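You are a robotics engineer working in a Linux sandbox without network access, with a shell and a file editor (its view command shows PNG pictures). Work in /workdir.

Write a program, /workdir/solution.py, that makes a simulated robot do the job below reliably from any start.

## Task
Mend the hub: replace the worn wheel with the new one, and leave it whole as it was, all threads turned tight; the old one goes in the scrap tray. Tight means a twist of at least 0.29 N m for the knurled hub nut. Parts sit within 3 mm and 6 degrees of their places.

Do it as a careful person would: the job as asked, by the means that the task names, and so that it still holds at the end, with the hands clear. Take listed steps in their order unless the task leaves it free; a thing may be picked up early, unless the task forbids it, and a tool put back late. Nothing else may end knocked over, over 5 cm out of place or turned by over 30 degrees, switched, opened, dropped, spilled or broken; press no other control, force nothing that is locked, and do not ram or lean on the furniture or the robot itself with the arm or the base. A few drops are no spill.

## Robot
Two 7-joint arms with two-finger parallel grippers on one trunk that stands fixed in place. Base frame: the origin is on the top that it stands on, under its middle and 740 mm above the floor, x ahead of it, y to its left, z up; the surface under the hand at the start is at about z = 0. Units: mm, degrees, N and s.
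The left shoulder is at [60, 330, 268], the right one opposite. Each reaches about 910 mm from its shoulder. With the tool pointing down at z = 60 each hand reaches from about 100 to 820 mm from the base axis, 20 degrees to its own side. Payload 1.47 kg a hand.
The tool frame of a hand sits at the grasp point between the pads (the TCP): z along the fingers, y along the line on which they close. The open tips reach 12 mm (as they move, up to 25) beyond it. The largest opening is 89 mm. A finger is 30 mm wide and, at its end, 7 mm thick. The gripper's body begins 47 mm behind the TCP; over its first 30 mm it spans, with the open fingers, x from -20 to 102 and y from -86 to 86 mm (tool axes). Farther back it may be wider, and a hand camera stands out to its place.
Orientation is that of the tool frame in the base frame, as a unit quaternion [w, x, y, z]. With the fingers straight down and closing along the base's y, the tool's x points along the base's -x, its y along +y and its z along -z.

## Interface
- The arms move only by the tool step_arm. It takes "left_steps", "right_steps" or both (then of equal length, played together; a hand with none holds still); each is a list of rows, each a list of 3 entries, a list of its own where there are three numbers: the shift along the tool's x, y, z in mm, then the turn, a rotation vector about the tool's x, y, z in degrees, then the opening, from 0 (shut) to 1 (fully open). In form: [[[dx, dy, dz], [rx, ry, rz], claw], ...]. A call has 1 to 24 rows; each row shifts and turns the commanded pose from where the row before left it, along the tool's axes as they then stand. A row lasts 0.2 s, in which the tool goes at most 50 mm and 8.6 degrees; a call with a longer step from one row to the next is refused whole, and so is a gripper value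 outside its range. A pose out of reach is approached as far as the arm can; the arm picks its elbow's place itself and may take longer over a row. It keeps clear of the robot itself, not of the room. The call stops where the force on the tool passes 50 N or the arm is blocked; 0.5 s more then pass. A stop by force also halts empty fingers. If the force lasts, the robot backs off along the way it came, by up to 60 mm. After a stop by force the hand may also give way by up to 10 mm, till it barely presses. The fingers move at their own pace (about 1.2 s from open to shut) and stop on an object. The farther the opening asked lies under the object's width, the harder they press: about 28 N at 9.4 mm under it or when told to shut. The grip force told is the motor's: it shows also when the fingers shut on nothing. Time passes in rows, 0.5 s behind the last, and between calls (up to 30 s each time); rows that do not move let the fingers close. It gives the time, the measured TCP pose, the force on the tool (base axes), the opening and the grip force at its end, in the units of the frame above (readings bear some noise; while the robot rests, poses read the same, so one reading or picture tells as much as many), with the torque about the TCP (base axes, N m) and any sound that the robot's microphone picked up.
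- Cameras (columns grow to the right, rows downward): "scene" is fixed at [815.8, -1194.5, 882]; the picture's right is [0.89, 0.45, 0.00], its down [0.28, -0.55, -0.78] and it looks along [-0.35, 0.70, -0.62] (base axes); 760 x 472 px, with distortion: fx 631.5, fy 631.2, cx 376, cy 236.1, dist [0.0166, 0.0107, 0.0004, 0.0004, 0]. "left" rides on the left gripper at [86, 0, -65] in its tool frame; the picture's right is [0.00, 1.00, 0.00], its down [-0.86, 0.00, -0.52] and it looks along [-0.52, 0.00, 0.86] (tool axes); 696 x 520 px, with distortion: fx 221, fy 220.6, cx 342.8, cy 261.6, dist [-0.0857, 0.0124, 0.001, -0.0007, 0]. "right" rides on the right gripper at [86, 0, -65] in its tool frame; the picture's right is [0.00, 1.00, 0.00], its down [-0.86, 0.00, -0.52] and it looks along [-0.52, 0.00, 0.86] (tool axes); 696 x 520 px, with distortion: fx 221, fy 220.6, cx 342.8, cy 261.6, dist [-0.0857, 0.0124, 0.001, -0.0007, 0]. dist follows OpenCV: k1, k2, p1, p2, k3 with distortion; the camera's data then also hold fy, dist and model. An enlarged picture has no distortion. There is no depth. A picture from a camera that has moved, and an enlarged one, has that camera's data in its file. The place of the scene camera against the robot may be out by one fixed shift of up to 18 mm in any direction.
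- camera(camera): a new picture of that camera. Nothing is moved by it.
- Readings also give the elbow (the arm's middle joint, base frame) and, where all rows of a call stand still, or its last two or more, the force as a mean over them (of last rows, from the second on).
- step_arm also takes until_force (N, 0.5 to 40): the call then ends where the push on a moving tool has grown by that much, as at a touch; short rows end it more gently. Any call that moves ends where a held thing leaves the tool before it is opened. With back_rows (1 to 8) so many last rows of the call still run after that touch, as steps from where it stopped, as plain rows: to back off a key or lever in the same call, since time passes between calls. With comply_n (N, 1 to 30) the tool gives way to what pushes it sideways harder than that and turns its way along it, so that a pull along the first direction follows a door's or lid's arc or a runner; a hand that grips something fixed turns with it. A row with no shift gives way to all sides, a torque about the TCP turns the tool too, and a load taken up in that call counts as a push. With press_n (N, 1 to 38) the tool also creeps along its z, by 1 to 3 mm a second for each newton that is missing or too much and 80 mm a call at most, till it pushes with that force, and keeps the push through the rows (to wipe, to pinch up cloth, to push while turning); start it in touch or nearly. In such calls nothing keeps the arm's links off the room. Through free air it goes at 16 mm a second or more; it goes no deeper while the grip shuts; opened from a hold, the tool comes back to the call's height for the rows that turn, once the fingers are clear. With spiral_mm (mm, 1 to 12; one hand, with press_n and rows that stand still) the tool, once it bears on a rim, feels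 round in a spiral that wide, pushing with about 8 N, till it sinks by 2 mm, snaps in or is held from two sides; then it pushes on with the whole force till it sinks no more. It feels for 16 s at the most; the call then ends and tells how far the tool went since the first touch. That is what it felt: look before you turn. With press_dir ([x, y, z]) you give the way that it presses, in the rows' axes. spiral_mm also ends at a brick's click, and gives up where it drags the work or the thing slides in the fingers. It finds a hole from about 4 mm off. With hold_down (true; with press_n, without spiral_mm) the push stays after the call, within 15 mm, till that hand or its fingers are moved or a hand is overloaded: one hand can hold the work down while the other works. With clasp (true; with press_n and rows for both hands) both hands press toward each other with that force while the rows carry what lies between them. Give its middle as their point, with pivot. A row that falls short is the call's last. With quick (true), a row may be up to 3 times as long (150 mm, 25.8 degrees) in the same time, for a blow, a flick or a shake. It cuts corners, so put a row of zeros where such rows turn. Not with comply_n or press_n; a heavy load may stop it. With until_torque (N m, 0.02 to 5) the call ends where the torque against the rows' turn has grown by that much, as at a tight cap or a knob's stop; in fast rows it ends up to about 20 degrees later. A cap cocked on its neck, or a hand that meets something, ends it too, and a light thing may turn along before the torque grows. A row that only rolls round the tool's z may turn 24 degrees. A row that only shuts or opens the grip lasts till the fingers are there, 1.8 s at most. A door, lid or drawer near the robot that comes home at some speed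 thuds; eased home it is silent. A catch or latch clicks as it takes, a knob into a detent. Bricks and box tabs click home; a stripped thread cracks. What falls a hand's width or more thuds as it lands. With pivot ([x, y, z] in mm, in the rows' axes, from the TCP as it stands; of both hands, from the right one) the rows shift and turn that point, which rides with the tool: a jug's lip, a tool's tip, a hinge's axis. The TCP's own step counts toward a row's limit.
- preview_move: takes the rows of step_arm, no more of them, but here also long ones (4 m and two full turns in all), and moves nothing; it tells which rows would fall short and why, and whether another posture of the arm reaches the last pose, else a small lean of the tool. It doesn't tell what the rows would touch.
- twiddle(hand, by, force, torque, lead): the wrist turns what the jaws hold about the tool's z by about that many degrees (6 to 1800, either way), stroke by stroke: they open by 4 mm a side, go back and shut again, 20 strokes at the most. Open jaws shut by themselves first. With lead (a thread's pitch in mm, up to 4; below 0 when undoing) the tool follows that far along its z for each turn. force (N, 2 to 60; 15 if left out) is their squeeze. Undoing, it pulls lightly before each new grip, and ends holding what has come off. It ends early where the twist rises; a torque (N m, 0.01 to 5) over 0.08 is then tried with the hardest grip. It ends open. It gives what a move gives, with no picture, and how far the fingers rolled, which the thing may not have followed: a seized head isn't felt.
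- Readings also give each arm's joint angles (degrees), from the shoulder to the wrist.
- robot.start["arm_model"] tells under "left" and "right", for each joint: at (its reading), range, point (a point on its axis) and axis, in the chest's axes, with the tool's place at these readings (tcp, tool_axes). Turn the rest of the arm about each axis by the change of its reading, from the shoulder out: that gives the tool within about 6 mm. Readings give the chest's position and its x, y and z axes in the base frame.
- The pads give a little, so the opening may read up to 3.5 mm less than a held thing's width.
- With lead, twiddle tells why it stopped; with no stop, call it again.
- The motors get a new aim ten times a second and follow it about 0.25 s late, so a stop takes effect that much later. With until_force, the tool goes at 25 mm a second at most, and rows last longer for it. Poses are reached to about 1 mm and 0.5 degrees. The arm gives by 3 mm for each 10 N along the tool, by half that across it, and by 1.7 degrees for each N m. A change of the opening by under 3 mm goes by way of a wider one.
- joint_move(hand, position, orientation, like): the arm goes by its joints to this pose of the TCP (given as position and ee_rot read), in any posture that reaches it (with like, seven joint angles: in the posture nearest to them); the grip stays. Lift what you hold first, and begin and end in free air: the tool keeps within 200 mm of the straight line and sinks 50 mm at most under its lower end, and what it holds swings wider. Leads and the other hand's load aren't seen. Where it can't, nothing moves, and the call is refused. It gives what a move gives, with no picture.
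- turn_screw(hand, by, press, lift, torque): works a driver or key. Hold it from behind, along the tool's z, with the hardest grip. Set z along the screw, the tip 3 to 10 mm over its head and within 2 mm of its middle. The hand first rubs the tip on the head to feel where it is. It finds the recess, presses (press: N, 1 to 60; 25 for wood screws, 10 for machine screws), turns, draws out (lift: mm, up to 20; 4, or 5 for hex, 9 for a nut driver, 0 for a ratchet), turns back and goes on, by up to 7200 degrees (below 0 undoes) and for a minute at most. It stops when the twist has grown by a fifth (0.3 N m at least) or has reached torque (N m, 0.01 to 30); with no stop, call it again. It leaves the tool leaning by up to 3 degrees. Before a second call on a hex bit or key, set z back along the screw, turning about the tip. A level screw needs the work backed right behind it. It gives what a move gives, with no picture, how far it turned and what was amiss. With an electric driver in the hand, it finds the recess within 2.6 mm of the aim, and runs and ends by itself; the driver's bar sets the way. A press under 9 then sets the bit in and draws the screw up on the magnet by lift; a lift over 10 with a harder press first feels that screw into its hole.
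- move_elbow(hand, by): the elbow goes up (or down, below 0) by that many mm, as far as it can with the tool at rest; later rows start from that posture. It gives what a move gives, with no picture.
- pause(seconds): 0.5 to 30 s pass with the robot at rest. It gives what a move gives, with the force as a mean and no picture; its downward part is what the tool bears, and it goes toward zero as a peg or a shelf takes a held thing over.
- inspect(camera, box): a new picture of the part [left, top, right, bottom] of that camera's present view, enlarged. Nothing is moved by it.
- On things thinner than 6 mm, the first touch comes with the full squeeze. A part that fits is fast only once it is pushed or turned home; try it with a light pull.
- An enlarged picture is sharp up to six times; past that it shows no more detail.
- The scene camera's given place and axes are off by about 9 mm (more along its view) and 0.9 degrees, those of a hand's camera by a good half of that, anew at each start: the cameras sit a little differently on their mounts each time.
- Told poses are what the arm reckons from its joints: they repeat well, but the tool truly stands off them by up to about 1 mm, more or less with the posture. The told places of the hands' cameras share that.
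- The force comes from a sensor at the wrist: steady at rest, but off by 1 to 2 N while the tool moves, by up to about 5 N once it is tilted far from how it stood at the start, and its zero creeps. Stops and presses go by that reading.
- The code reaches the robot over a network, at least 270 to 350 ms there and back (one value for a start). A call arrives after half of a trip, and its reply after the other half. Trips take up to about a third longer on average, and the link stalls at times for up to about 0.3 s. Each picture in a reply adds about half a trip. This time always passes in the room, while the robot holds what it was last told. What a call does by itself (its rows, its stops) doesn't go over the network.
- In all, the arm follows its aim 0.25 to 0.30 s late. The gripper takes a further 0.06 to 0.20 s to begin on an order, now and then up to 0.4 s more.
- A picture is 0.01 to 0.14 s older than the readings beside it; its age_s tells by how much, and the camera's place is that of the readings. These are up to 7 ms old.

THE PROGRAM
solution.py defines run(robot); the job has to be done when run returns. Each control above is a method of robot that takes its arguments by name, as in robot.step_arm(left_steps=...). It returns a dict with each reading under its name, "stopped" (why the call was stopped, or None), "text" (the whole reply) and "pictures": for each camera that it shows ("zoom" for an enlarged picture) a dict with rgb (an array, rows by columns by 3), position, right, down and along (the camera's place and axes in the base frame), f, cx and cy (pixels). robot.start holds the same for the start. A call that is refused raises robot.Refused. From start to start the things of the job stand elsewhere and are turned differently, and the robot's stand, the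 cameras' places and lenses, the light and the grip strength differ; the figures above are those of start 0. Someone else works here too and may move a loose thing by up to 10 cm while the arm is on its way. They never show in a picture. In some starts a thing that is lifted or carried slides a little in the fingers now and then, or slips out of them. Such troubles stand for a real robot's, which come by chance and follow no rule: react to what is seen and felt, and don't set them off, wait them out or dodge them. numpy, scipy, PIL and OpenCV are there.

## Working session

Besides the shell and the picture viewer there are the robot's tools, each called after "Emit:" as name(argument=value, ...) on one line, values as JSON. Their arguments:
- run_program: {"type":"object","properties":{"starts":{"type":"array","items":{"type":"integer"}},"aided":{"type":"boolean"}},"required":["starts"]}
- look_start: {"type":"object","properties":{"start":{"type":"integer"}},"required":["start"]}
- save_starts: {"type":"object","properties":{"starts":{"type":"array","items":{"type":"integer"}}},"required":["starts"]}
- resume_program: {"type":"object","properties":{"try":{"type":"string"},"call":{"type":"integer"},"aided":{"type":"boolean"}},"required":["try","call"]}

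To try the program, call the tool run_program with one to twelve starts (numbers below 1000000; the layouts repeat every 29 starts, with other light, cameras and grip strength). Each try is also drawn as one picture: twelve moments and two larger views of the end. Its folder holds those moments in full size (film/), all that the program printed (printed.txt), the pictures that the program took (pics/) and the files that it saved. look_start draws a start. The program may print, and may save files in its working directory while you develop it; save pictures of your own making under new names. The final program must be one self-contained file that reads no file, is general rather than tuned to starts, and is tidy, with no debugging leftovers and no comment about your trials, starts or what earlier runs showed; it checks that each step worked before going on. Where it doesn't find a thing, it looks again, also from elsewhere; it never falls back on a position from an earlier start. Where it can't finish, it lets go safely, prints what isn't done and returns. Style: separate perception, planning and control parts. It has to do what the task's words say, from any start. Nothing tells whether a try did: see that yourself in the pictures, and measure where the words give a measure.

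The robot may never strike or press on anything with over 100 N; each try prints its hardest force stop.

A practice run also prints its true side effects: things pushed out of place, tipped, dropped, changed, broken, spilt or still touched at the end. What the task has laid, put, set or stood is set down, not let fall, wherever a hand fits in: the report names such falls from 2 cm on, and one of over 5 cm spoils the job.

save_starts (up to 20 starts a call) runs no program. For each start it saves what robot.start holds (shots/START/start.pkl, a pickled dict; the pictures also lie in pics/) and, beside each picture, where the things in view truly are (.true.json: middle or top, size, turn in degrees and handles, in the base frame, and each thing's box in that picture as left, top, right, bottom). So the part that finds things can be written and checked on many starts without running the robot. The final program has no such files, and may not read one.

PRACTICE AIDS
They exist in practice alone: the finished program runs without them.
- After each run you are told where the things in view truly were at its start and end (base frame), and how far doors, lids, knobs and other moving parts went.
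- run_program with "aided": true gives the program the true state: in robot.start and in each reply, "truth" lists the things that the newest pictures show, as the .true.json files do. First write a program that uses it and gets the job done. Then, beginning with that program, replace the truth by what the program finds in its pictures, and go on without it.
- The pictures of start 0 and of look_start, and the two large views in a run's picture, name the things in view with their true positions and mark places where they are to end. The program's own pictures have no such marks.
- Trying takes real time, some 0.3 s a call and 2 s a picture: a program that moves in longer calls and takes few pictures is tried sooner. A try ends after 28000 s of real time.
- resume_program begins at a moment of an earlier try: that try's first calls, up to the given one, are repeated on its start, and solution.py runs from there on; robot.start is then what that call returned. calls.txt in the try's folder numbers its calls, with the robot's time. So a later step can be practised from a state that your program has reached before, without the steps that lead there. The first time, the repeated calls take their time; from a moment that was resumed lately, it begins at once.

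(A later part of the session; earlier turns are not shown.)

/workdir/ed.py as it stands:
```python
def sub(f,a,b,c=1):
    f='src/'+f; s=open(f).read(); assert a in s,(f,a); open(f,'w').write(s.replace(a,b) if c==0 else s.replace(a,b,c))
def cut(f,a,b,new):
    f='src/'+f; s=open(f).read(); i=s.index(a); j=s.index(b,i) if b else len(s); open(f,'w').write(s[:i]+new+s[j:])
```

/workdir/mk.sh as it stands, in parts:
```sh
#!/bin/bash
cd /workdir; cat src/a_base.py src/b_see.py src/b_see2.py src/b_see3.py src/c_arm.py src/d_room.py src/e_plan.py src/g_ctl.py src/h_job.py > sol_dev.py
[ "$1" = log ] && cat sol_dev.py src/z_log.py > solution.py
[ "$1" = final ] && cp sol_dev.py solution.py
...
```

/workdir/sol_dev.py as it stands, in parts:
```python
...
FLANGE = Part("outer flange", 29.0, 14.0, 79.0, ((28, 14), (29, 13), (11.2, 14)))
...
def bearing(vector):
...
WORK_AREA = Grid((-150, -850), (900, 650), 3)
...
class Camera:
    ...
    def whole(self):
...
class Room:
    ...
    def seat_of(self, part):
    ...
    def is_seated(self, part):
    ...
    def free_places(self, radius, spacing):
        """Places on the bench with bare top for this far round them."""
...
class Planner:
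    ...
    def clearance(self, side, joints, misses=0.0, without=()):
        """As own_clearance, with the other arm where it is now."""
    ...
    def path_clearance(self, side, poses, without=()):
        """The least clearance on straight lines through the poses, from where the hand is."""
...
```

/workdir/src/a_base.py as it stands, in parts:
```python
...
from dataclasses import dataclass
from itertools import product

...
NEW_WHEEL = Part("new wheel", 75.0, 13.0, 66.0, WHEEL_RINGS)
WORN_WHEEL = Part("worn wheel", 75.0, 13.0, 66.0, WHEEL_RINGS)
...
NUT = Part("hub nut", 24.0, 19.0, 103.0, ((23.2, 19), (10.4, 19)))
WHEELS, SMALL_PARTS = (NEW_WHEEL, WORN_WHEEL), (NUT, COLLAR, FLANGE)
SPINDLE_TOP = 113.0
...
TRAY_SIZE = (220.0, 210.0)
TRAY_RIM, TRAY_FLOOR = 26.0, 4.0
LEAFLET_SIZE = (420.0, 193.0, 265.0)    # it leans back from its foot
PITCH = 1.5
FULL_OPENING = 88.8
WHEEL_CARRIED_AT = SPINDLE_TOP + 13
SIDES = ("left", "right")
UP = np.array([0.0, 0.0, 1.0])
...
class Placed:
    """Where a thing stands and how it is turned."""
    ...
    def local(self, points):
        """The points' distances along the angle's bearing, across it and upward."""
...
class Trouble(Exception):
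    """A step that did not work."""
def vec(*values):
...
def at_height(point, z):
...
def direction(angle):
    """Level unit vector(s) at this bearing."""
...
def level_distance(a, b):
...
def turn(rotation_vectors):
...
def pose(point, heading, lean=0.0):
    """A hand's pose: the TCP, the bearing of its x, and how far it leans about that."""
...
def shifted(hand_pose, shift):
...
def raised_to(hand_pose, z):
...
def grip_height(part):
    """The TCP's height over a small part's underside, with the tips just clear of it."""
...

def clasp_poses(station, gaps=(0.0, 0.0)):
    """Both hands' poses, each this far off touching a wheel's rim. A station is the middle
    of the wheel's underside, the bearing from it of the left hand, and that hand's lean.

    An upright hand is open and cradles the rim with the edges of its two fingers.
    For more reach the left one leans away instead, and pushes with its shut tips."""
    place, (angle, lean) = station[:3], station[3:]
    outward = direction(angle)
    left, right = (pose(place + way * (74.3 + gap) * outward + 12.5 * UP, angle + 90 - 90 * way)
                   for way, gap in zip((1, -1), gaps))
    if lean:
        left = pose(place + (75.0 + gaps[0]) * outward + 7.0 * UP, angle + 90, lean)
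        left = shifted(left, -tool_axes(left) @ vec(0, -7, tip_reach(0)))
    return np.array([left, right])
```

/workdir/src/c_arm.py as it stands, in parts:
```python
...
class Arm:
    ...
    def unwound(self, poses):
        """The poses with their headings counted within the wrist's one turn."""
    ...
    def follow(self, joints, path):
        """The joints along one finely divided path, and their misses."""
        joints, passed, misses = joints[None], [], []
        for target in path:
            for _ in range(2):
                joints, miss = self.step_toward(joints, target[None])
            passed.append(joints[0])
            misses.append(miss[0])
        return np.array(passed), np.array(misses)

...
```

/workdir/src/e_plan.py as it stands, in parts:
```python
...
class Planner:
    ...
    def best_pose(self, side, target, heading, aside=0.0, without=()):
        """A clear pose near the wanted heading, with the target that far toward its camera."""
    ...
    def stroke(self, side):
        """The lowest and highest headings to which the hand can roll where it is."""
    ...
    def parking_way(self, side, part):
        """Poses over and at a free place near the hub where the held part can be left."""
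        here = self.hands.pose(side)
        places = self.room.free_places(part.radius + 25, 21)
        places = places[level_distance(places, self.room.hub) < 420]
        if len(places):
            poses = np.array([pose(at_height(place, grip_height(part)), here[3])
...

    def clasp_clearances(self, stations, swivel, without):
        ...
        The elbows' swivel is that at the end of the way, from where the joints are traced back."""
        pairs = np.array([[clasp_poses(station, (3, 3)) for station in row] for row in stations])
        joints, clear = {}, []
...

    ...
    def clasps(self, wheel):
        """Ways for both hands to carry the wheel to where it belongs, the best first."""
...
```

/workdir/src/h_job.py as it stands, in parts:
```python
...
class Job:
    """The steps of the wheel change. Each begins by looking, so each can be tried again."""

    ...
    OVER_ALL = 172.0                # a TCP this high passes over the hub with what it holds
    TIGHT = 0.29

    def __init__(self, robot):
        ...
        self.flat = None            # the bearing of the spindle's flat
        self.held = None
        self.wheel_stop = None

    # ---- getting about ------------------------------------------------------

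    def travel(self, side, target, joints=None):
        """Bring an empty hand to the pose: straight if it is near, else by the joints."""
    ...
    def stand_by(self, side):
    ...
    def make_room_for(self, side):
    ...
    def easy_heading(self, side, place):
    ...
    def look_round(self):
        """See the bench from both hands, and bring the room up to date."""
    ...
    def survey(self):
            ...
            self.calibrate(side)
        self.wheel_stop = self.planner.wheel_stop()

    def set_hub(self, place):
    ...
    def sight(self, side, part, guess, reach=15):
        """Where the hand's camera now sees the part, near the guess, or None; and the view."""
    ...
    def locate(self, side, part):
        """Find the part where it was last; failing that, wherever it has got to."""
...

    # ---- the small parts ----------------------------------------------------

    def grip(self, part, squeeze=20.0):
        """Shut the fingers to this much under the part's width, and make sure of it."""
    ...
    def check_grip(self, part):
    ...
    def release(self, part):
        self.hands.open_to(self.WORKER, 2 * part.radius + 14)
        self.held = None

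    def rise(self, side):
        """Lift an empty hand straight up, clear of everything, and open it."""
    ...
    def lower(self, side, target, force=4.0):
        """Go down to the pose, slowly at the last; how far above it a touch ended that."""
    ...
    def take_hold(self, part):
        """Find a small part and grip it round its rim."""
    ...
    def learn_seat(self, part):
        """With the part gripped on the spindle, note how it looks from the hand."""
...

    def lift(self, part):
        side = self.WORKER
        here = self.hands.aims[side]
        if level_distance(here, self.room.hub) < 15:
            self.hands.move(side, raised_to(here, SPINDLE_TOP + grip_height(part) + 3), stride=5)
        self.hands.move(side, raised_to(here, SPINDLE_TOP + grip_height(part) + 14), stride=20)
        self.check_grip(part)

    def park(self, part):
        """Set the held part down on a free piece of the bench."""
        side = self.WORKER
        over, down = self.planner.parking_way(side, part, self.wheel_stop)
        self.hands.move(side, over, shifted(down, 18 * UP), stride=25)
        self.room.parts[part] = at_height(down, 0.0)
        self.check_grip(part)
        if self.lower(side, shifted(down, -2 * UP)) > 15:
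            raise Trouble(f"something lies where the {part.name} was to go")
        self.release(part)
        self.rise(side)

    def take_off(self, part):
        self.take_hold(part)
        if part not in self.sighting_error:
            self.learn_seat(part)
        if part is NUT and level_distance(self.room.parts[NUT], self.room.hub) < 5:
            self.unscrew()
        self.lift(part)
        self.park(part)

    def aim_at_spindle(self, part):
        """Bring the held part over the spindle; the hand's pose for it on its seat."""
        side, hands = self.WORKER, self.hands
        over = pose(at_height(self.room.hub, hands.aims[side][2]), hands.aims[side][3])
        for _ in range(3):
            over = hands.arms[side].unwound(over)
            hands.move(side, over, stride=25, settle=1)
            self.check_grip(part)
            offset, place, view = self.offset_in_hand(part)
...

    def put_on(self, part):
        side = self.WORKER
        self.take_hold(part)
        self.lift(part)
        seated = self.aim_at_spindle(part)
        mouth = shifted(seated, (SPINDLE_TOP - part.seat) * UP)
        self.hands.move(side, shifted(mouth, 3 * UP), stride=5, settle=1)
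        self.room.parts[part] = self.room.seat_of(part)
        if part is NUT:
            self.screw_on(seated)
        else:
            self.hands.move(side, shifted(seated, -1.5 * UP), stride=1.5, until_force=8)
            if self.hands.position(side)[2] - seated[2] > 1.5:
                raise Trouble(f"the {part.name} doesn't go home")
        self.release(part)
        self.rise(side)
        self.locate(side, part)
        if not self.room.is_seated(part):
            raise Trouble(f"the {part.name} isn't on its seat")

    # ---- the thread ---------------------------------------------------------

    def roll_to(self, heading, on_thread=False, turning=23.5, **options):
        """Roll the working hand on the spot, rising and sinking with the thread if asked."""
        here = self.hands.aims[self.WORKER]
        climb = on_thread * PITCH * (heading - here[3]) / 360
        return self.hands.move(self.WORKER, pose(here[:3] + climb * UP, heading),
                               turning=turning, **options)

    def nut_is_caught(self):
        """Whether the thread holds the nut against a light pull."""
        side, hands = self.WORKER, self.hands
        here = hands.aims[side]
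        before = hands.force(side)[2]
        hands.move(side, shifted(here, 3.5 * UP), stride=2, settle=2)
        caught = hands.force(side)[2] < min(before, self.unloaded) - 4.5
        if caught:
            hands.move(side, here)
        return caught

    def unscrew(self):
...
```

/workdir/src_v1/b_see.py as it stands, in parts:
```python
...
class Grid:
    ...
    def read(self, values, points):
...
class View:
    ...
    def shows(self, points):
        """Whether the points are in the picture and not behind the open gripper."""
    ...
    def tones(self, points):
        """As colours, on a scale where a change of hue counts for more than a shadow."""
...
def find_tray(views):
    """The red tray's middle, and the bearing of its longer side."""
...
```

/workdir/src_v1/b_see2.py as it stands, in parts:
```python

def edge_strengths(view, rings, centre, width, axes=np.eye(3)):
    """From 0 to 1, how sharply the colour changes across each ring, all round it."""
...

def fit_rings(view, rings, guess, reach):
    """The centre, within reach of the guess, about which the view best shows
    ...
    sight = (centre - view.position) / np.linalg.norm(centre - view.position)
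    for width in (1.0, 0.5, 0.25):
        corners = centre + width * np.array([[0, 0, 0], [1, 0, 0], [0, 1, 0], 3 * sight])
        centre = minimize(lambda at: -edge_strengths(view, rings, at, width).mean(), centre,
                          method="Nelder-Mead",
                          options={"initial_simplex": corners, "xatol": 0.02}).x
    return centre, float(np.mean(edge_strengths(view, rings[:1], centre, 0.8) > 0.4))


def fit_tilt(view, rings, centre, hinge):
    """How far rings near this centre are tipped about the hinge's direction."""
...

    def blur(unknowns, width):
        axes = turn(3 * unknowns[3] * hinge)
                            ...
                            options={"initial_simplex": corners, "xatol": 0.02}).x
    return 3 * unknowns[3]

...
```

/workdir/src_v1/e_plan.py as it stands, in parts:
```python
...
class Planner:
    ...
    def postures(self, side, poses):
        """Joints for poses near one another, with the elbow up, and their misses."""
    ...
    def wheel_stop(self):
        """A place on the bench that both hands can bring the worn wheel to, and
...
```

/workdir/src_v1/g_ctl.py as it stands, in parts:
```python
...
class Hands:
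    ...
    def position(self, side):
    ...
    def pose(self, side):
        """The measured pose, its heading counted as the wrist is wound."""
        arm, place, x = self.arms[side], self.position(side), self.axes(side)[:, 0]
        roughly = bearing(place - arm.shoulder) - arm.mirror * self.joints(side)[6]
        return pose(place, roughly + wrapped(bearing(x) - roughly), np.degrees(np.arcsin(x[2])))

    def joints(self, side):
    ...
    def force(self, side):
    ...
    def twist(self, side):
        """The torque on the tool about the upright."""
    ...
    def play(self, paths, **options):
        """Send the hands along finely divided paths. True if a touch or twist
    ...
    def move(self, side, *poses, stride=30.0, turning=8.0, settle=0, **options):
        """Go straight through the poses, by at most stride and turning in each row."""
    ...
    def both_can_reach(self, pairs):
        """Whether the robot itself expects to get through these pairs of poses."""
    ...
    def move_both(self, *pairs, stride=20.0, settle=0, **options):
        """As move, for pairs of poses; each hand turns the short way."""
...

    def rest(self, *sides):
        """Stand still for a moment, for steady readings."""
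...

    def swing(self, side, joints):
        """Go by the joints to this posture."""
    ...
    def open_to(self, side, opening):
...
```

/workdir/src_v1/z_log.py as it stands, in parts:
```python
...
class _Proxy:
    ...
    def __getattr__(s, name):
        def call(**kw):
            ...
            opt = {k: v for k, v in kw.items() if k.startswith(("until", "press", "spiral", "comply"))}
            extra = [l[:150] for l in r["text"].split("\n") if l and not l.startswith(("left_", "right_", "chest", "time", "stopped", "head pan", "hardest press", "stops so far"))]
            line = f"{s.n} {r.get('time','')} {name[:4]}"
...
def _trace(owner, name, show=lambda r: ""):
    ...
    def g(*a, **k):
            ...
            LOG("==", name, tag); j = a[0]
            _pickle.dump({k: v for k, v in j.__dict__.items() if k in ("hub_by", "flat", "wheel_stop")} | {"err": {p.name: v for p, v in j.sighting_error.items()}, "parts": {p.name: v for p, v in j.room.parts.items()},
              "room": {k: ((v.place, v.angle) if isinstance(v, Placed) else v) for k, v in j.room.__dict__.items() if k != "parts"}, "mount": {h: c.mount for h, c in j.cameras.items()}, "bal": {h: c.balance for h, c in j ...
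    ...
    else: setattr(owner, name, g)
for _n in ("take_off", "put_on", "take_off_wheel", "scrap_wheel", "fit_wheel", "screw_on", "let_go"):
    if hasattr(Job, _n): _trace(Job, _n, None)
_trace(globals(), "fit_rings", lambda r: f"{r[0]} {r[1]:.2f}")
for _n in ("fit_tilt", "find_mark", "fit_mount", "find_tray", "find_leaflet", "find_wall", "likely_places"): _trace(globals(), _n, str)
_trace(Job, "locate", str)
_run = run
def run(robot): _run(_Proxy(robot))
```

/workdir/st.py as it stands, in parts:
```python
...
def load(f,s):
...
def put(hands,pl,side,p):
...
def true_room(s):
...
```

```bash
cd /workdir; python3 - <<'E'
from ed import *
sub('g_ctl.py','''        arm, place, x = self.arms[side], self.position(side), self.axes(side)[:, 0]''','''        arm, place, (x, y, _) = self.arms[side], self.position(side), self.axes(side).T''')
sub('g_ctl.py','np.degrees(np.arcsin(x[2]))','np.degrees(np.arcsin(-y[2]))')
cut('g_ctl.py','    def rest(self','    def swing','')
open('src/g_ctl.py','a').write('''

class Hold:
    """Both hands' hold on a wheel. It keeps their push on the rim steady, and
    makes up for the way in which the arms give under it."""

    PUSH = 16.0
    GIVE = 0.29     # of each arm, in mm for each newton of that push

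    def __init__(self, hands, station):
        self.hands, self.station = hands, station
        self.gap = 6.0
        self.trim = np.zeros((2, 5))
        self.idle_forces = None

    def go(self, *stations, stride=2.5, **options):
        self.station = stations[-1]
        pairs = [clasp_poses(station, self.gap) + self.trim for station in stations]
        return self.hands.move_both(*pairs, stride=stride, settle=3, **options)

    def forces(self):
        return np.array([self.hands.force(side) - self.hands.axes(side) @ idle
                         for side, idle in zip(SIDES, self.idle_forces)])

    def push(self):
        left, right = self.forces() @ direction(self.station[3])
        return (left - right) / 2

    def weight(self):
        """What the hands bear; below zero where they press down."""
        return -self.forces()[:, 2].sum()

    def errors(self):
        """How far each hand stands from where it would just touch a wheel at the station."""
        return [self.hands.position(side) for side in SIDES] - clasp_poses(self.station)[:, :3]

    def has_wheel(self):
        return self.idle_forces is not None and self.push() > 5

    def steady(self):
        """Correct the next move by what is measured now."""
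        if not self.has_wheel():
            raise Trouble("the wheel isn't between the hands")
        self.gap -= np.clip((self.PUSH - self.push()) * self.GIVE, -2, 2)
        errors, axis = self.errors(), direction(self.station[3])
        apart = errors @ axis - np.mean(errors @ axis)
        self.trim[:, :3] -= 0.7 * (errors - np.outer(apart, axis))

    def take(self, station):
        """Come down on both sides of the wheel and close in on it."""
        self.go(shifted(station, 22 * UP), stride=20)
        if self.go(station, stride=4, until_force=8):
            raise Trouble("the fingers met something at the wheel")
        self.idle_forces = [self.hands.force(side) @ self.hands.axes(side) for side in SIDES]
        self.gap = -3.0
        for _ in range(3):
            self.go(self.station)
            self.station = shifted(self.station, at_height(self.errors().mean(0), 0.0))
            self.steady()

    def lift(self, z):
        for height, stride in ((self.station[2] + 4, 1.5), (self.station[2] + 16, 2.5), (z, 8)):
            self.go(raised_to(self.station, min(height, z)), stride=stride)
            self.steady()

    def carry(self, stations):
        for station in stations:
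            self.go(station, stride=12)
            self.steady()

    def sink(self, goal):
        """Go down toward the goal in short steps till something takes the
        wheel's weight; how far above the goal that was."""
        for z in (SPINDLE_TOP - 4, *(goal[2] + np.arange(26, -5, -3))):
            if z < self.station[2]:
                self.go(raised_to(goal, z), stride=8 if self.station[2] - z > 4 else 1.6)
                if self.weight() < -1:
                    break
                self.steady()
        return self.station[2] + self.errors()[:, 2].mean() - goal[2]

    def set_down(self, goal, play):
        """Bring the wheel down to the goal, trying beside it by this play where it catches."""
        along, across = direction(goal[3] + vec(0, 90)) * play
        for ahead, aside in ((0, 0), (1, 0), (-1, 0), (0, 1), (0, -1),
                             (1.3, 1.3), (-1.3, 1.3), (-1.3, -1.3), (1.3, -1.3)):
            target = shifted(goal, ahead * along + aside * across)
            self.go(raised_to(target, self.station[2]))
            if self.sink(target) < 2 + play:
                return
            self.go(shifted(self.station, 6 * UP))
        raise Trouble("the wheel doesn't go down to its place")

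    def release(self):
        """Take the hands off the rim, as they stand."""
        errors = self.errors()
        self.gap = max(self.gap, 2.5)
        self.trim[:, :3] = np.clip(errors, -6, 6) * self.has_wheel()
        self.go(self.station, stride=1.5)
''')
sub('a_base.py','gaps=(0.0, 0.0)','gap=0.0'); sub('a_base.py','for way, gap in zip((1, -1), gaps))','for way in (1, -1))'); sub('a_base.py','gaps[0]','gap')
sub('e_plan.py','clasp_poses(station, (3, 3))','clasp_poses(station, 3.0)')
cut('b_see2.py' if 'def edge_strengths' in open('src/b_see2.py').read() else 'b_see.py','def edge_strengths','def fit_rings' if 'def fit_rings' in open('src/b_see2.py').read() and 'def edge_strengths' in open('src/b_see2.py').read() else None,'''def edge_strengths(view, points, across):
    """From 0 to 1, how sharply the colour changes across each of the points."""
    change = np.linalg.norm(view.tones(points + across) - view.tones(points - across), axis=-1)
    return view.shows(points) * change / (change + 0.2)


def ring_strengths(view, rings, centre, width, axes=np.eye(3)):
    outward = direction(np.arange(0, 360, 3.0)) @ axes.T
    rings = np.array(rings)[:, None, :]
    points = centre + rings[..., :1] * outward + rings[..., 1:] * axes[:, 2]
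    return edge_strengths(view, points, width * outward)


def climb(merit, start, steps):
    """The unknowns near the start at which the merit peaks; steps are the first ones tried."""
    return minimize(lambda unknowns: -merit(unknowns), start, method="Nelder-Mead",
                    options={"initial_simplex": np.vstack([start, start + steps]), "xatol": 0.02}).x


def fit_tray(view, tray):
    """The tray more exactly, by the outline of its rim as it is seen from above."""
    outward = direction(np.arange(0, 360, 90.0))[:, None]
    outline = outward + np.linspace(-0.9, 0.9, 40)[:, None] * np.cross(UP, outward)
    outline = outline * vec(*TRAY_SIZE, 0) / 2 + TRAY_RIM * UP

    def sharpness(unknowns, width):
        axes = turn(UP * unknowns[2])
        points = at_height(unknowns, 0.0) + outline @ axes.T
        inner, outer = (view.tones(points + way * width * outward @ axes.T) for way in (-1, 1))
        return np.mean(view.shows(points) * np.tanh((inner - outer) @ vec(1, -1, 0) / 2))

    unknowns = at_height(tray.place, tray.angle)
    for width in (6.0, 3.0, 1.5):
        unknowns = climb(partial(sharpness, width=width), unknowns, width * np.diag([1, 1, 0.5]))
    return Placed(at_height(unknowns, 0.0), unknowns[2])


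''')
cut('b_see2.py','''    for width in (1.0, 0.5, 0.25):''','def fit_tilt','''    for width in (1.0, 0.5, 0.25):
        centre = climb(lambda at: ring_strengths(view, rings, at, width).mean(), centre,
                       width * np.array([[1, 0, 0], [0, 1, 0], 3 * sight]))
    return centre, float(np.mean(ring_strengths(view, rings[:1], centre, 0.8) > 0.4))


''')
cut('b_see2.py','''    def blur(''','    return 3 * unknowns','''    def sharpness(unknowns, width):
        axes = turn(3 * unknowns[3] * hinge)
        return ring_strengths(view, about_top, unknowns[:3], width, axes).mean()

    unknowns = np.r_[centre + top * UP, 0.0]
    for width in (2.0, 1.0, 0.4):
        unknowns = climb(partial(sharpness, width=width), unknowns, width * np.eye(4))
''')
sub('a_base.py','from itertools','from functools import partial\nfrom itertools')

J='h_job.py'
sub(J,'''        self.held = None
        self.wheel_stop = None
''','''        self.carried = None         # the small part that has been lifted
''')
sub(J,'        self.wheel_stop = self.planner.wheel_stop()\n','')
sub(J,'    TIGHT = 0.29\n','    TIGHT = 0.45                    # the twist aimed at, with a margin over the 0.29 asked for\n')
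sub(J,'''    # ---- the small parts''','''    def locate_tray(self):
        """Go over the tray, following it if it has been moved, and see exactly how it stands."""
        side = "right"
        self.make_room_for(side)
        for _ in range(3):
            last = self.room.tray.place
            self.travel(side, self.planner.best_pose(
                side, at_height(last, 290), self.easy_heading(side, last), 40))
            view = self.cameras[side].whole()
            tray = find_tray([view])
            if tray is None:
                self.look_round()
                continue
            self.room.tray = fit_tray(view, tray)
            if level_distance(tray.place, last) < 25:
                return
        raise Trouble("the scrap tray isn't to be found")

    # ---- the small parts''')
sub(J,'''            self.held = None
            raise Trouble(f"the {part.name} isn't in the fingers")
        self.held = part
''','''            self.carried = None
            raise Trouble(f"the {part.name} isn't in the fingers")
''')
sub(J,'''2 * part.radius + 14)
        self.held = None''','''2 * part.radius + 14)
        self.carried = None''')
cut(J,'    def lift(self, part)','    def aim_at_spindle','''    def lift(self, part):
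        side = self.WORKER
        here = self.hands.aims[side]
        clear = raised_to(here, SPINDLE_TOP + grip_height(part) + 14)
        self.carried = part
        self.hands.move(side, clear, stride=5 if level_distance(here, self.room.hub) < 15 else 15)
        self.check_grip(part)

    def pick_up(self, part):
        self.take_hold(part)
        if part not in self.sighting_error:
            self.learn_seat(part)
        heading = self.hands.aims[self.WORKER][3]
        on_thread = part is NUT and level_distance(self.room.parts[NUT], self.room.hub) < 5
        if on_thread:
            self.unscrew()
        self.lift(part)
        if on_thread:
            self.roll_to(heading)

    def park(self, part):
        """Set the held part down on a free piece of the bench."""
        side = self.WORKER
        over, down = self.planner.parking_way(side, part)
        self.hands.move(side, over, shifted(down, 18 * UP), stride=25)
        self.room.parts[part] = at_height(down, 0.0)
        self.check_grip(part)
        if self.lower(side, shifted(down, -2 * UP)) > 15:
            raise Trouble(f"something lies where the {part.name} was to go")
        self.release(part)
        self.rise(side)

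    def take_off(self, part):
        self.pick_up(part)
        self.park(part)

''')
cut(J,'    def put_on(self',None,'''    def put_on(self, part):
        side = self.WORKER
        self.pick_up(part)
        seated = self.aim_at_spindle(part)
        self.hands.move(side, shifted(seated, (SPINDLE_TOP + 3 - part.seat) * UP), stride=5, settle=1)
        self.room.parts[part] = self.room.seat_of(part)
        resting = shifted(seated, THREAD_LENGTH * UP * (part is NUT))
        self.hands.move(side, shifted(resting, -1.5 * UP), stride=1.5, until_force=8)
        self.check_grip(part)
        if self.hands.position(side)[2] - resting[2] > 2:
            raise Trouble(f"the {part.name} doesn't go on to the spindle")
        self.release(part)
        if part is NUT:
            self.screw_on()
            self.tighten()
        self.rise(side)
        self.check_seated(part)

    def check_seated(self, part):
        self.locate(self.WORKER, part)
        if not self.room.is_seated(part):
            raise Trouble(f"the {part.name} isn't on its seat")

    # ---- the thread ---------------------------------------------------------

    def roll_to(self, heading, on_thread=False, turning=23.5, **options):
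        """Roll the working hand over the hub, rising and sinking with the thread if asked."""
        here = self.hands.aims[self.WORKER]
        climb = on_thread * PITCH * (heading - here[3]) / 360
        return self.hands.move(self.WORKER, pose(at_height(self.room.hub, here[2] + climb), heading),
                               turning=turning, **options)

    def regrip_nut(self, heading, squeeze=20.0):
        self.release(NUT)
        self.roll_to(heading, settle=1)
        self.grip(NUT, squeeze)

    def nut_is_caught(self):
        """Whether the thread keeps the hand from rising at a light pull."""
        side, hands = self.WORKER, self.hands
        here, before = hands.aims[side], hands.position(side)[2]
        hands.move(side, shifted(here, 5 * UP), stride=2, settle=2)
        caught = hands.position(side)[2] - before < 2.2
        if caught:
            hands.move(side, here)
        return caught

    def unscrew(self):
        low, high = self.planner.stroke(self.WORKER)
        for _ in range(int(8 * 360 / max(high - low, 90))):
            self.regrip_nut(low)
            self.roll_to(high, on_thread=True)
            if not self.nut_is_caught():
                return
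        raise Trouble("the nut doesn't come off")

    def screw_on(self):
        """Run the nut down till it is snug. The light grip slips before it can do harm."""
        low, high = self.planner.stroke(self.WORKER)
        for _ in range(int(8 * 360 / max(high - low, 90))):
            self.regrip_nut(high, squeeze=4.0)
            if self.roll_to(low, on_thread=True, until_torque=0.15):
                return
        raise Trouble("the nut doesn't take the thread")

    def tighten(self):
        """Turn the nut on slowly, with the full grip, till the wrist bears the twist aimed at."""
        side = self.WORKER
        low, high = self.planner.stroke(side)
        for _ in range(4):
            self.release(NUT)
            self.roll_to(min((low + high) / 2 + 35, high), settle=3)
            idle = self.hands.twist(side)
            self.grip(NUT)
            self.roll_to(self.hands.aims[side][3] - 70, on_thread=True, turning=3,
                         until_torque=self.TIGHT)
            if self.hands.twist(side) - idle > 0.8 * self.TIGHT:
                self.release(NUT)
                return
        raise Trouble("the nut doesn't come tight")

    # ---- the wheels ---------------------------------------------------------

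    def hover(self, clasp):
        """Bring both hands over the wheel; whether the robot agrees to the whole way."""
        for side in SIDES:
            self.stand_by(side)
        for side, target in zip(SIDES, clasp_poses(clasp.stations[1], 3.0)):
            arm = self.hands.arms[side]
            target = arm.unwound(target)
            above = shifted(target, 35 * UP)
            self.travel(side, above, arm.postures(clasp.joints[side], target, above[None])[0][0])
        return self.hands.both_can_reach([clasp_poses(station, -3.0) for station in clasp.stations])

    def carry_wheel(self, wheel, play):
        """Take the wheel between both hands to where it belongs, which has this much play."""
        clasp = next(filter(self.hover, self.planner.clasps(wheel)[:12:3]), None)
        if clasp is None:
            raise Trouble(f"the hands find no way with the {wheel.name}")
        start, lifted, *way, goal = clasp.stations
        place, _ = self.sight("right", wheel, start[:3])
        if place is None or level_distance(place, start) > 6:
            raise Trouble(f"the {wheel.name} is no longer where it was")
        if start[4]:
            self.hands.open_to("left", 0)
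        hold = Hold(self.hands, lifted)
        hold.take(start)
        start = hold.station
        try:
            hold.lift(lifted[2])
            hold.carry(way)
            hold.set_down(goal, play)
        except Trouble:
            if hold.has_wheel():
                hold.lift(lifted[2])
                hold.carry([station for station in way[::-1] + [lifted] if
                            level_distance(station, start) < level_distance(hold.station, start)])
                hold.set_down(start, 1.5)
            raise
        finally:
            self.room.parts[wheel] = hold.station[:3]
            hold.release()
        self.part_hands()

    def part_hands(self):
        for side in SIDES:
            self.rise(side)
        try:
            self.stand_by("right")
        except Trouble:
            self.stand_by("left")
            self.stand_by("right")

    def scrap_wheel(self):
        if not self.room.is_seated(WORN_WHEEL):
            self.locate(self.WORKER, WORN_WHEEL)
        self.locate_tray()
        self.carry_wheel(WORN_WHEEL, play=5.0)
        along, across, z = self.room.tray.local(self.locate("right", WORN_WHEEL))
        if max(abs(along), abs(across)) > 40 or z > TRAY_FLOOR + 5:
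            raise Trouble("the worn wheel doesn't lie in the tray")

    def fit_wheel(self):
        self.locate(self.WORKER, NEW_WHEEL)
        self.carry_wheel(NEW_WHEEL, play=1.5)
        self.check_seated(NEW_WHEEL)


def run(robot):
    job = Job(robot)
    job.survey()
    for part in SMALL_PARTS:
        job.take_off(part)
    job.scrap_wheel()
    job.fit_wheel()
    for part in SMALL_PARTS[::-1]:
        job.put_on(part)
''')
sub(J,'climb = on_thread','lead = on_thread'); sub(J,'here[2] + climb','here[2] + lead')
sub('a_base.py','PITCH = 1.5\n','PITCH, THREAD_LENGTH = 1.5, 6.6\n')
sub('z_log.py','"stops so far"))]','"stops so far")) and "joints allow" not in l]')
sub('z_log.py','("hub_by", "flat", "wheel_stop")','("hub_by", "flat")')
sub('z_log.py','"take_off_wheel", ','"tighten", ')
sub('z_log.py','"find_tray", ','"find_tray", "fit_tray", ')
sub('z_log.py','''_run = run''','''_trace(Planner, "clasps", lambda r: r and f"{r[0].merit:.1f} {r[0].stations[0]} {r[0].stations[-1]}")
_trace(Planner, "stroke", lambda r: np.array(r))
_run = run''')
E
./mk.sh log; grep -n "^def \|^class " src/b_see2.py
```

```text
2:def edge_strengths(view, points, across):
8:def ring_strengths(view, rings, centre, width, axes=np.eye(3)):
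15:def climb(merit, start, steps):
21:def fit_tray(view, tray):
39:def fit_rings(view, rings, guess, reach):
57:def fit_tilt(view, rings, centre, hinge):
72:def has_colour_of(view, part, place):
84:def likely_places(views, part, grid, heights, count):
102:def find_mark(view, place):
116:def fit_mount(views, sightings, z):
```

Emit:
run_program(starts=[0], aided=true)

```text
start 0: the program crashed; ended at 193 s after 95 calls; force stops 0; side effects: wh flange is still touched; picture: runs/014_start0/film.png
truly, at the start (base frame, mm): new wheel middle [151.0, -47.0, 63.0], turned -10.0 degrees; outer flange middle [308.0, -202.0, 86.0], turned -45.0 degrees; keyed collar middle [308.0, -202.0, 98.0], turned -45.0 degrees; knurled hub nut middle [308.0, -202.0, 113.0], turned -45.0 degrees; worn wheel middle [308.0, -202.0, 73.0], turned -45.0 degrees; scrap top [513.0, -462.0, 4.0], turned -24.0 degrees; scrap tray middle [513.0, -462.0, 13.0], turned -24.0 degrees; wheel rest middle [151.0, -47.0, 33.0], turned -10.0 degrees; leaflet middle [573.0, -105.0, 133.0], turned -41.0 degrees
truly, at the end (base frame, mm): new wheel middle [151.0, -47.0, 63.0], turned -10.0 degrees; outer flange middle [308.0, -201.0, 133.0], turned -46.0 degrees; keyed collar middle [187.0, 95.0, 5.0], turned -45.0 degrees; knurled hub nut middle [270.0, 95.0, 10.0], turned 47.0 degrees; worn wheel middle [308.0, -202.0, 73.0], turned -45.0 degrees; scrap top [513.0, -462.0, 4.0], turned -24.0 degrees; wheel rest middle [151.0, -47.0, 33.0], turned -10.0 degrees; leaflet middle [573.0, -105.0, 133.0], turned -41.0 degrees; scrap tray middle [513.0, -462.0, 13.0], turned -24.0 degrees
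Traceback (most recent call last):
  File "solution.py", line 1598, in run
    def run(robot): _run(_Proxy(robot))
                    ~~~~^^^^^^^^^^^^^^^
  File "solution.py", line 1546, in run
    job.take_off(part)
    ~~~~~~~~~~~~^^^^^^
  File "solution.py", line 1584, in g
    try: r = f(*a, **k)
             ~^^^^^^^^^
  File "solution.py", line 1365, in take_off
    self.park(part)
    ~~~~~~~~~^^^^^^
  File "solution.py", line 1354, in park
    over, down = self.planner.parking_way(side, part)
                 ~~~~~~~~~~~~~~~~~~~~~~~~^^^^^^^^^^^^
  File "solution.py", line 806, in parking_way
    raise Trouble(f"no free place for the {part.name}")
<run_path>.Trouble: no free place for the outer flange
```

```bash
cd /workdir; tail -n +68 runs/014_start0/log.txt | cut -c1-150; ls runs/014_start0; python3 - <<'E'
from st import *
import glob
f=sorted(glob.glob('runs/014_start0/state*.pkl'))[-1]
d,hands,room,pl=load(f,0)
put(hands,pl,'right',Job.WAITING['right']); put(hands,pl,'left',pose(vec(307,-201,150),-65))
here=hands.pose('left')
places=room.free_places(54,21)
poses=np.array([pose(at_height(p,25),here[3]) for p in places])
j,m=hands.arms['left'].postures(hands.joints('left'),here,poses)
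c=pl.clearance('left',j,m,(FLANGE,))
img=np.dstack([(room.bench+1)*100]*3).astype(np.uint8); img=cv2.resize(img,None,fx=2,fy=2,interpolation=0)
px=lambda p:tuple(((p[:2]-WORK_AREA.low)/1.5).astype(int)[::-1].tolist())
for p,cc in zip(places,c): cv2.circle(img,px(p),3,(0,160,0) if cc>20 else (0,200,255) if cc>5 else (0,0,255),-1)
for k,p in room.parts.items(): cv2.circle(img,px(p),int(k.radius/1.5),(255,0,0),1)
cv2.imwrite('my/b.png',img[::-1,::-1])
for i in np.argsort(-(c-level_distance(places,here)/25))[:5]: print(places[i],c[i],pl.path_clearance('left',[raised_to(poses[i],150),poses[i]],(FLANGE,)))
E
```

```text
64 131.3 step l[308.1 -201.3 134.5] h125.0 F[-0.2 0.2 0.1] T0.0 w62.5 
65 133.0 step l[307.7 -201.7 134.7] h125.0 F[-0.5 -0.2 0.3] T-0.01 w47.2 
66 136.8 step l[308. -201.4 135.1] h105.3 F[-1. -0.4 -1.3] T0.01 w47.2 
67 138.7 step l[307.8 -200.9 140.2] h105.1 F[-0.4 0.2 -2. ] T0.0 w47.2 
68 140.2 step l[307.5 -200.8 152.3] h105.0 F[0. 0. -1.8] T-0.01 w47.2 
69 142.7 step l[307.7 -200.7 152.6] h-64.8 F[0.1 -0.1 -2.1] T-0.01 w47.2 
70 147.2 step l[270.2 95.2 44.1] h-64.9 F[-0.4 0. -1.9] T0.01 w47.2 
71 148.6 step l[270. 95.3 32. ] h-64.9 F[-0.5 0. -1.6] T0.01 w47.2 {'until_force': 10} 
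72 150.7 step l[270.4 94.9 25.9] h-64.9 F[0. -0.1 -1.5] T0.01 w47.2 {'until_force': 4.0} stopped in row 6 (left hand): the force on the tool changed b
73 152.4 step l[270.4 94.9 25.7] h-64.9 F[-0.3 -0.1 0.1] T0.01 w61.5 
74 154.3 step l[269.7 95. 172.6] h-64.9 F[-0.4 0.3 0.1] T0.0 w61.5 
75 155.9 step l[269.7 94.9 172.3] h-64.9 F[-0.4 0.2 0.1] T0.0 w88.8 
== take_off keyed collar
76 158.4 join l[308. -202.2 171.9] h-64.8 F[-0.5 -0.2 0.3] T0.0 w88.8 
  -> fit_rings  [ 308.  -201.8   94.4] 1.00
  -> locate left keyed collar [ 307.6 -200.9   93. ]
78 160.5 step l[307.4 -201.1 136.1] h-64.8 F[-0.4 -0.1 0.1] T0.0 w61.5 
79 162.4 step l[307.4 -201.2 118.7] h-64.8 F[-0.3 0. -0.2] T0.01 w61.5 {'until_force': 8} 
80 164.1 step l[307.2 -201.4 119. ] h-64.8 F[-0.7 -0.1 -0. ] T0.0 w43.2 
  -> fit_rings  [ 307.9 -201.7   93.9] 0.99
  -> find_mark  224.92439471124132
82 167.0 step l[307.7 -201.4 152.6] h-64.8 F[-0.3 0. -0.8] T0.01 w43.2 
83 172.3 step l[186.9 96.3 43.8] h-64.8 F[-0.1 -0.2 -0.8] T0.01 w43.2 
84 173.8 step l[186.2 95.8 31.5] h-64.8 F[-0.2 0. -1. ] T0.01 w43.2 {'until_force': 10} 
85 176.0 step l[186.8 95. 26. ] h-64.8 F[-0.4 -0.2 0.3] T-0.01 w43.2 {'until_force': 4.0} stopped in row 6 (left hand): the force on the tool changed 
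86 177.6 step l[186.8 95. 26. ] h-64.8 F[-0.5 -0.1 -0.1] T0.0 w57.5 
87 179.5 step l[187. 94.8 172.4] h-64.8 F[-0.4 -0.2 0.3] T0.0 w57.5 
88 181.2 step l[187. 94.9 172.3] h-65.0 F[-0.4 0.2 0.2] T0.01 w88.8 
== take_off outer flange
89 183.6 join l[307.7 -201.7 171.8] h-64.8 F[-0.3 0.2 0.5] T0.0 w88.8 
  -> fit_rings  [ 308.  -201.4   79. ] 0.95
  -> locate left outer flange [ 308.  -201.4   79. ]
91 185.8 step l[308.4 -200.8 124.3] h-64.9 F[-0.4 -0.2 0. ] T-0.01 w75.5 
92 187.8 step l[308.6 -201.5 102.1] h-64.9 F[-0.2 0. 0. ] T0.01 w75.5 {'until_force': 8} 
93 189.5 step l[308.1 -202. 102.4] h-64.9 F[-1. -0.2 0.6] T-0.02 w57.2 
  -> fit_rings  [ 308.2 -200.9   79.3] 0.87
95 193.0 step l[308.2 -200.9 149.6] h-64.9 F[-0.3 0.3 -2.7] T0.0 w56.8 
  !! take_off outer flange no free place for the outer flange
calls.txt
film
film.png
log.txt
pics
printed.txt
solution.py
state32.pkl
state75.pkl
state88.pkl
[ 459. -241.    0.] 17.30069576351547 -91.53730151148397
[ 249. -346.    0.] 16.179748428153857 -96.72446260824131
[312. 179.   0.] 25.0 -75.0
[291. 179.   0.] 25.0 -75.0
[270. 179.   0.] 25.0 -75.0
```

View /workdir/my/b.png

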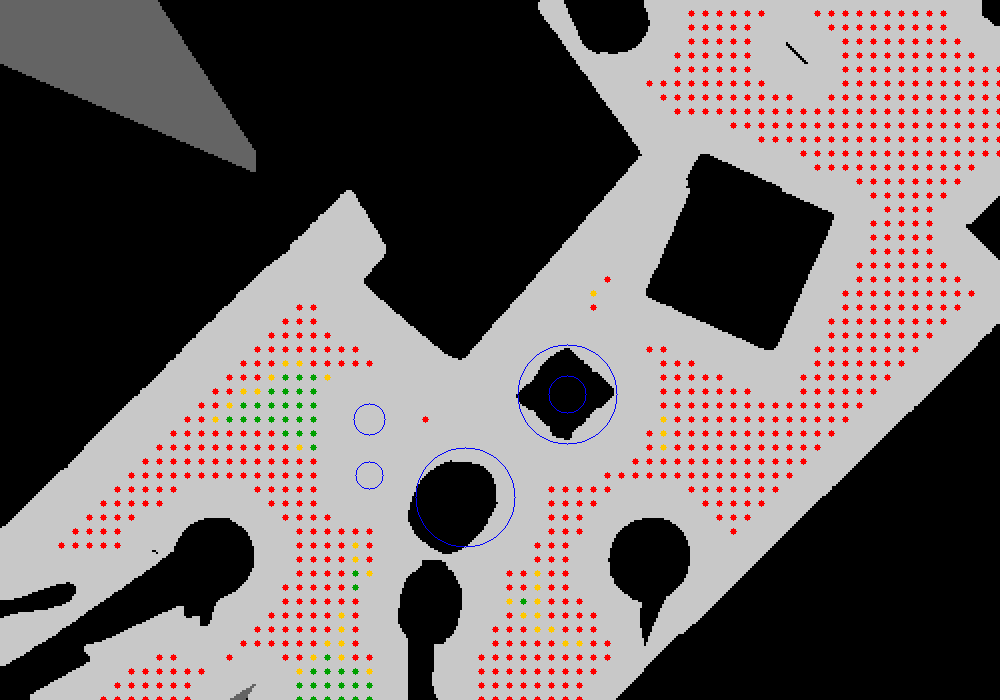

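```bash
cd /workdir; python3 - <<'E'
from ed import *
sub('c_arm.py','for _ in range(2):','for _ in range(3):')
sub('e_plan.py','self.room.hub) < 420','self.room.hub) < 480')
E
cat > t_plan.py <<'E'
from st import *
import time,sys
np.set_printoptions(precision=0)
for s in (map(int,sys.argv[1:]) if sys.argv[1:] else range(29)):
    hands,room,pl=true_room(s); t=time.time(); print(s,end=' ')
    put(hands,pl,'right',Job.WAITING['right'])
    for p in SMALL_PARTS:
        put(hands,pl,'left',pl.best_pose('left',at_height(room.hub,151),bearing(room.hub-hands.arms['left'].shoulder)))
        try: w=pl.parking_way('left',p); print(w[1][:2],'%.0f'%pl.path_clearance('left',w,(p,)),end=' '); room.parts[p]=at_height(w[1],0)
        except Trouble as e: print(e); del room.parts[p]
    c=pl.clasps(WORN_WHEEL)
    print('worn',c and ('%.0f'%c[0].merit,c[0].stations[-1,4].item(),c[0].stations[[0,-1],3].tolist()),end=' ')
    del room.parts[WORN_WHEEL]
    c=pl.clasps(NEW_WHEEL)
    print('new',c and ('%.0f'%c[0].merit,c[0].stations[-1,4].item(),c[0].stations[[0,-1],3].tolist()),'%.1fs'%(time.time()-t),flush=True)
E
./mk.sh log; python3 t_plan.py
```

```text
0 [270.  95.] 25 [207. 137.] 25 [312. 179.] 25 worn ('13', 35.0, [116.0, 116.0]) new ('16', 0.0, [80.0, 80.0]) 1.7s
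1 [144. -94.] 25 [ 249. -283.] 25 [270. 200.] 25 worn ('14', 22.0, [131.0, 131.0]) new ('16', 0.0, [148.0, 148.0]) 1.6s
2 [312.  32.] 25 [ 39. -94.] 10 [312. 116.] 25 worn ('14', 15.0, [96.0, 80.0]) new ('12', 0.0, [188.0, 148.0]) 1.2s
3 [102. -94.] 18 [312.  32.] 25 [312. 200.] 25 worn ('15', 15.0, [112.0, 112.0]) new ('16', 0.0, [168.0, 168.0]) 1.0s
4 [207. -10.] 25 [144.  32.] 25 [165. 116.] 25 worn ('13', 29.0, [132.0, 132.0]) new ('15', 0.0, [168.0, 152.0]) 1.2s
5 [ 39. 116.] 15 [ 228. -346.] 6 [ 480. -220.] 12 worn ('14', 22.0, [117.0, 117.0]) new ('16', 0.0, [84.0, 84.0]) 1.3s
6 [270.  11.] 25 [165.  11.] 25 [312.  95.] 25 worn ('13', 22.0, [128.0, 128.0]) new ('12', 0.0, [180.0, 164.0]) 1.2s
7 [ 81. -73.] 25 [270. 284.] 25 no free place for the outer flange
worn ('12', 0.0, [136.0, 136.0]) new ('15', 0.0, [172.0, 164.0]) 1.6s
8 [144. -94.] 25 [ 39. -94.] 13 [270. 221.] 24 worn ('15', 15.0, [153.0, 153.0]) new ('16', 0.0, [8.0, 8.0]) 1.3s
9 [ 270. -325.] 17 [333.  32.] 25 [270.  95.] 25 worn ('15', 15.0, [131.0, 131.0]) new ('16', 0.0, [80.0, 80.0]) 0.9s
10 [ 144. -136.] 16 [312. 158.] 25 [249. 221.] 25 worn ('15', 15.0, [141.0, 141.0]) new ('16', 0.0, [140.0, 140.0]) 1.2s
11 [ 144. -136.] 16 [ 60. -94.] 5 [ 39. 116.] 15 worn ('15', 15.0, [115.0, 115.0]) new ('16', 0.0, [356.0, 356.0]) 1.3s
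12 [ 81. -73.] 25 [270. 305.] 21 [207.  74.] 14 worn ('15', 15.0, [113.0, 113.0]) new ('13', 0.0, [8.0, -8.0]) 3.6s
13 [ 144. -136.] 16 [ 81. -94.] 12 [ 18. 116.] 10 worn ('12', 29.0, [131.0, 131.0]) new ('16', 0.0, [136.0, 136.0]) 2.3s
14 [312.  32.] 25 [270.  95.] 25 [291. 179.] 25 worn ('15', 0.0, [90.0, 90.0]) new ('14', 0.0, [4.0, 4.0]) 2.2s
15 [ 39. 116.] 15 [165. 137.] 17 [ 228. -346.] 6 worn ('14', 22.0, [116.0, 116.0]) new ('16', 0.0, [80.0, 80.0]) 2.5s
16 [270.  32.] 25 [207.  74.] 25 [333. 116.] 25 worn ('15', 15.0, [107.0, 107.0]) new ('16', 0.0, [0.0, 0.0]) 1.5s
17 [ 270. -325.] 17 [ 165. -136.] 25 [ 81. -94.] 19 worn ('14', 15.0, [124.0, 124.0]) new ('16', 0.0, [0.0, 0.0]) 1.6s
18 [102. -73.] 25 [291.  95.] 25 [ 249. -304.] 25 worn ('15', 15.0, [122.0, 122.0]) new ('14', 0.0, [168.0, 136.0]) 1.5s
19 [ 144. -136.] 16 [ 81. -94.] 12 [291. 221.] 25 worn ('14', 22.0, [124.0, 124.0]) new ('16', 0.0, [0.0, 0.0]) 1.8s
20 [ 480. -220.] 12 [123. 116.] 23 [ 18. 116.] 10 worn ('4', 35.0, [109.0, 109.0]) new ('15', 0.0, [20.0, 12.0]) 16.4s
21 [165.  11.] 25 [144.  95.] 25 [ 39. 116.] 15 worn ('15', 15.0, [119.0, 119.0]) new ('15', 0.0, [168.0, 152.0]) 1.4s
22 [354. -10.] 25 [102. -94.] 18 [291.  53.] 25 worn ('13', 29.0, [88.0, 88.0]) new ('16', 0.0, [8.0, 8.0]) 1.9s
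23 [ 291. -283.] 25 [144. -94.] 25 [270. 158.] 25 worn ('15', 15.0, [132.0, 132.0]) new ('15', 0.0, [160.0, 144.0]) 1.4s
24 [ 81. -73.] 25 [270.  53.] 22 [333. -10.] 7 worn ('13', 0.0, [82.0, 58.0]) new ('11', 0.0, [0.0, -24.0]) 1.7s
25 [312.  32.] 25 [249.  95.] 25 [354. 116.] 25 worn ('16', 0.0, [87.0, 87.0]) new ('13', 0.0, [4.0, 4.0]) 1.5s
26 [312.  32.] 25 [ 39. -94.] 10 [333. 116.] 25 worn ('14', 15.0, [87.0, 79.0]) new ('16', 0.0, [20.0, 20.0]) 0.9s
27 [312.  32.] 25 [249.  95.] 25 [ 333. -199.] 21 worn ('11', 15.0, [86.0, 70.0]) new ('11', 0.0, [0.0, 0.0]) 4.0s
28 [ 39. 116.] 15 [ 228. -346.] 6 [ 480. -178.] 16 worn ('14', 22.0, [114.0, 114.0]) new ('15', 0.0, [348.0, 348.0]) 1.7s
```

Emit:
run_program(starts=[0], aided=true)

```text
start 0: the program crashed; ended at 329 s after 157 calls; force stops 0; side effects: wh wheel is still touched; picture: runs/015_start0/film.png
truly, at the start (base frame, mm): new wheel middle [151.0, -47.0, 63.0], turned -10.0 degrees; outer flange middle [308.0, -202.0, 86.0], turned -45.0 degrees; keyed collar middle [308.0, -202.0, 98.0], turned -45.0 degrees; knurled hub nut middle [308.0, -202.0, 113.0], turned -45.0 degrees; worn wheel middle [308.0, -202.0, 73.0], turned -45.0 degrees; scrap top [513.0, -462.0, 4.0], turned -24.0 degrees; scrap tray middle [513.0, -462.0, 13.0], turned -24.0 degrees; wheel rest middle [151.0, -47.0, 33.0], turned -10.0 degrees; leaflet middle [573.0, -105.0, 133.0], turned -41.0 degrees
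truly, at the end (base frame, mm): new wheel middle [151.0, -47.0, 63.0], turned -10.0 degrees; outer flange middle [311.0, 180.0, 7.0], turned -46.0 degrees; keyed collar middle [207.0, 136.0, 5.0], turned -46.0 degrees; knurled hub nut middle [271.0, 94.0, 10.0], turned 71.0 degrees; worn wheel middle [514.0, -447.0, 11.0], turned -45.0 degrees; scrap top [514.0, -463.0, 4.0], turned -24.0 degrees; wheel rest middle [151.0, -47.0, 33.0], turned -10.0 degrees; leaflet middle [573.0, -105.0, 133.0], turned -41.0 degrees
Traceback (most recent call last):
  File "solution.py", line 1598, in run
    def run(robot): _run(_Proxy(robot))
                    ~~~~^^^^^^^^^^^^^^^
  File "solution.py", line 1548, in run
    job.fit_wheel()
    ~~~~~~~~~~~~~^^
  File "solution.py", line 1584, in g
    try: r = f(*a, **k)
             ~^^^^^^^^^
  File "solution.py", line 1538, in fit_wheel
    self.carry_wheel(NEW_WHEEL, play=1.5)
    ~~~~~~~~~~~~~~~~^^^^^^^^^^^^^^^^^^^^^
  File "solution.py", line 1500, in carry_wheel
    hold.take(start)
    ~~~~~~~~~^^^^^^^
  File "solution.py", line 1061, in take
    self.steady()
    ~~~~~~~~~~~^^
  File "solution.py", line 1045, in steady
    raise Trouble("the wheel isn't between the hands")
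<run_path>.Trouble: the wheel isn't between the hands
```

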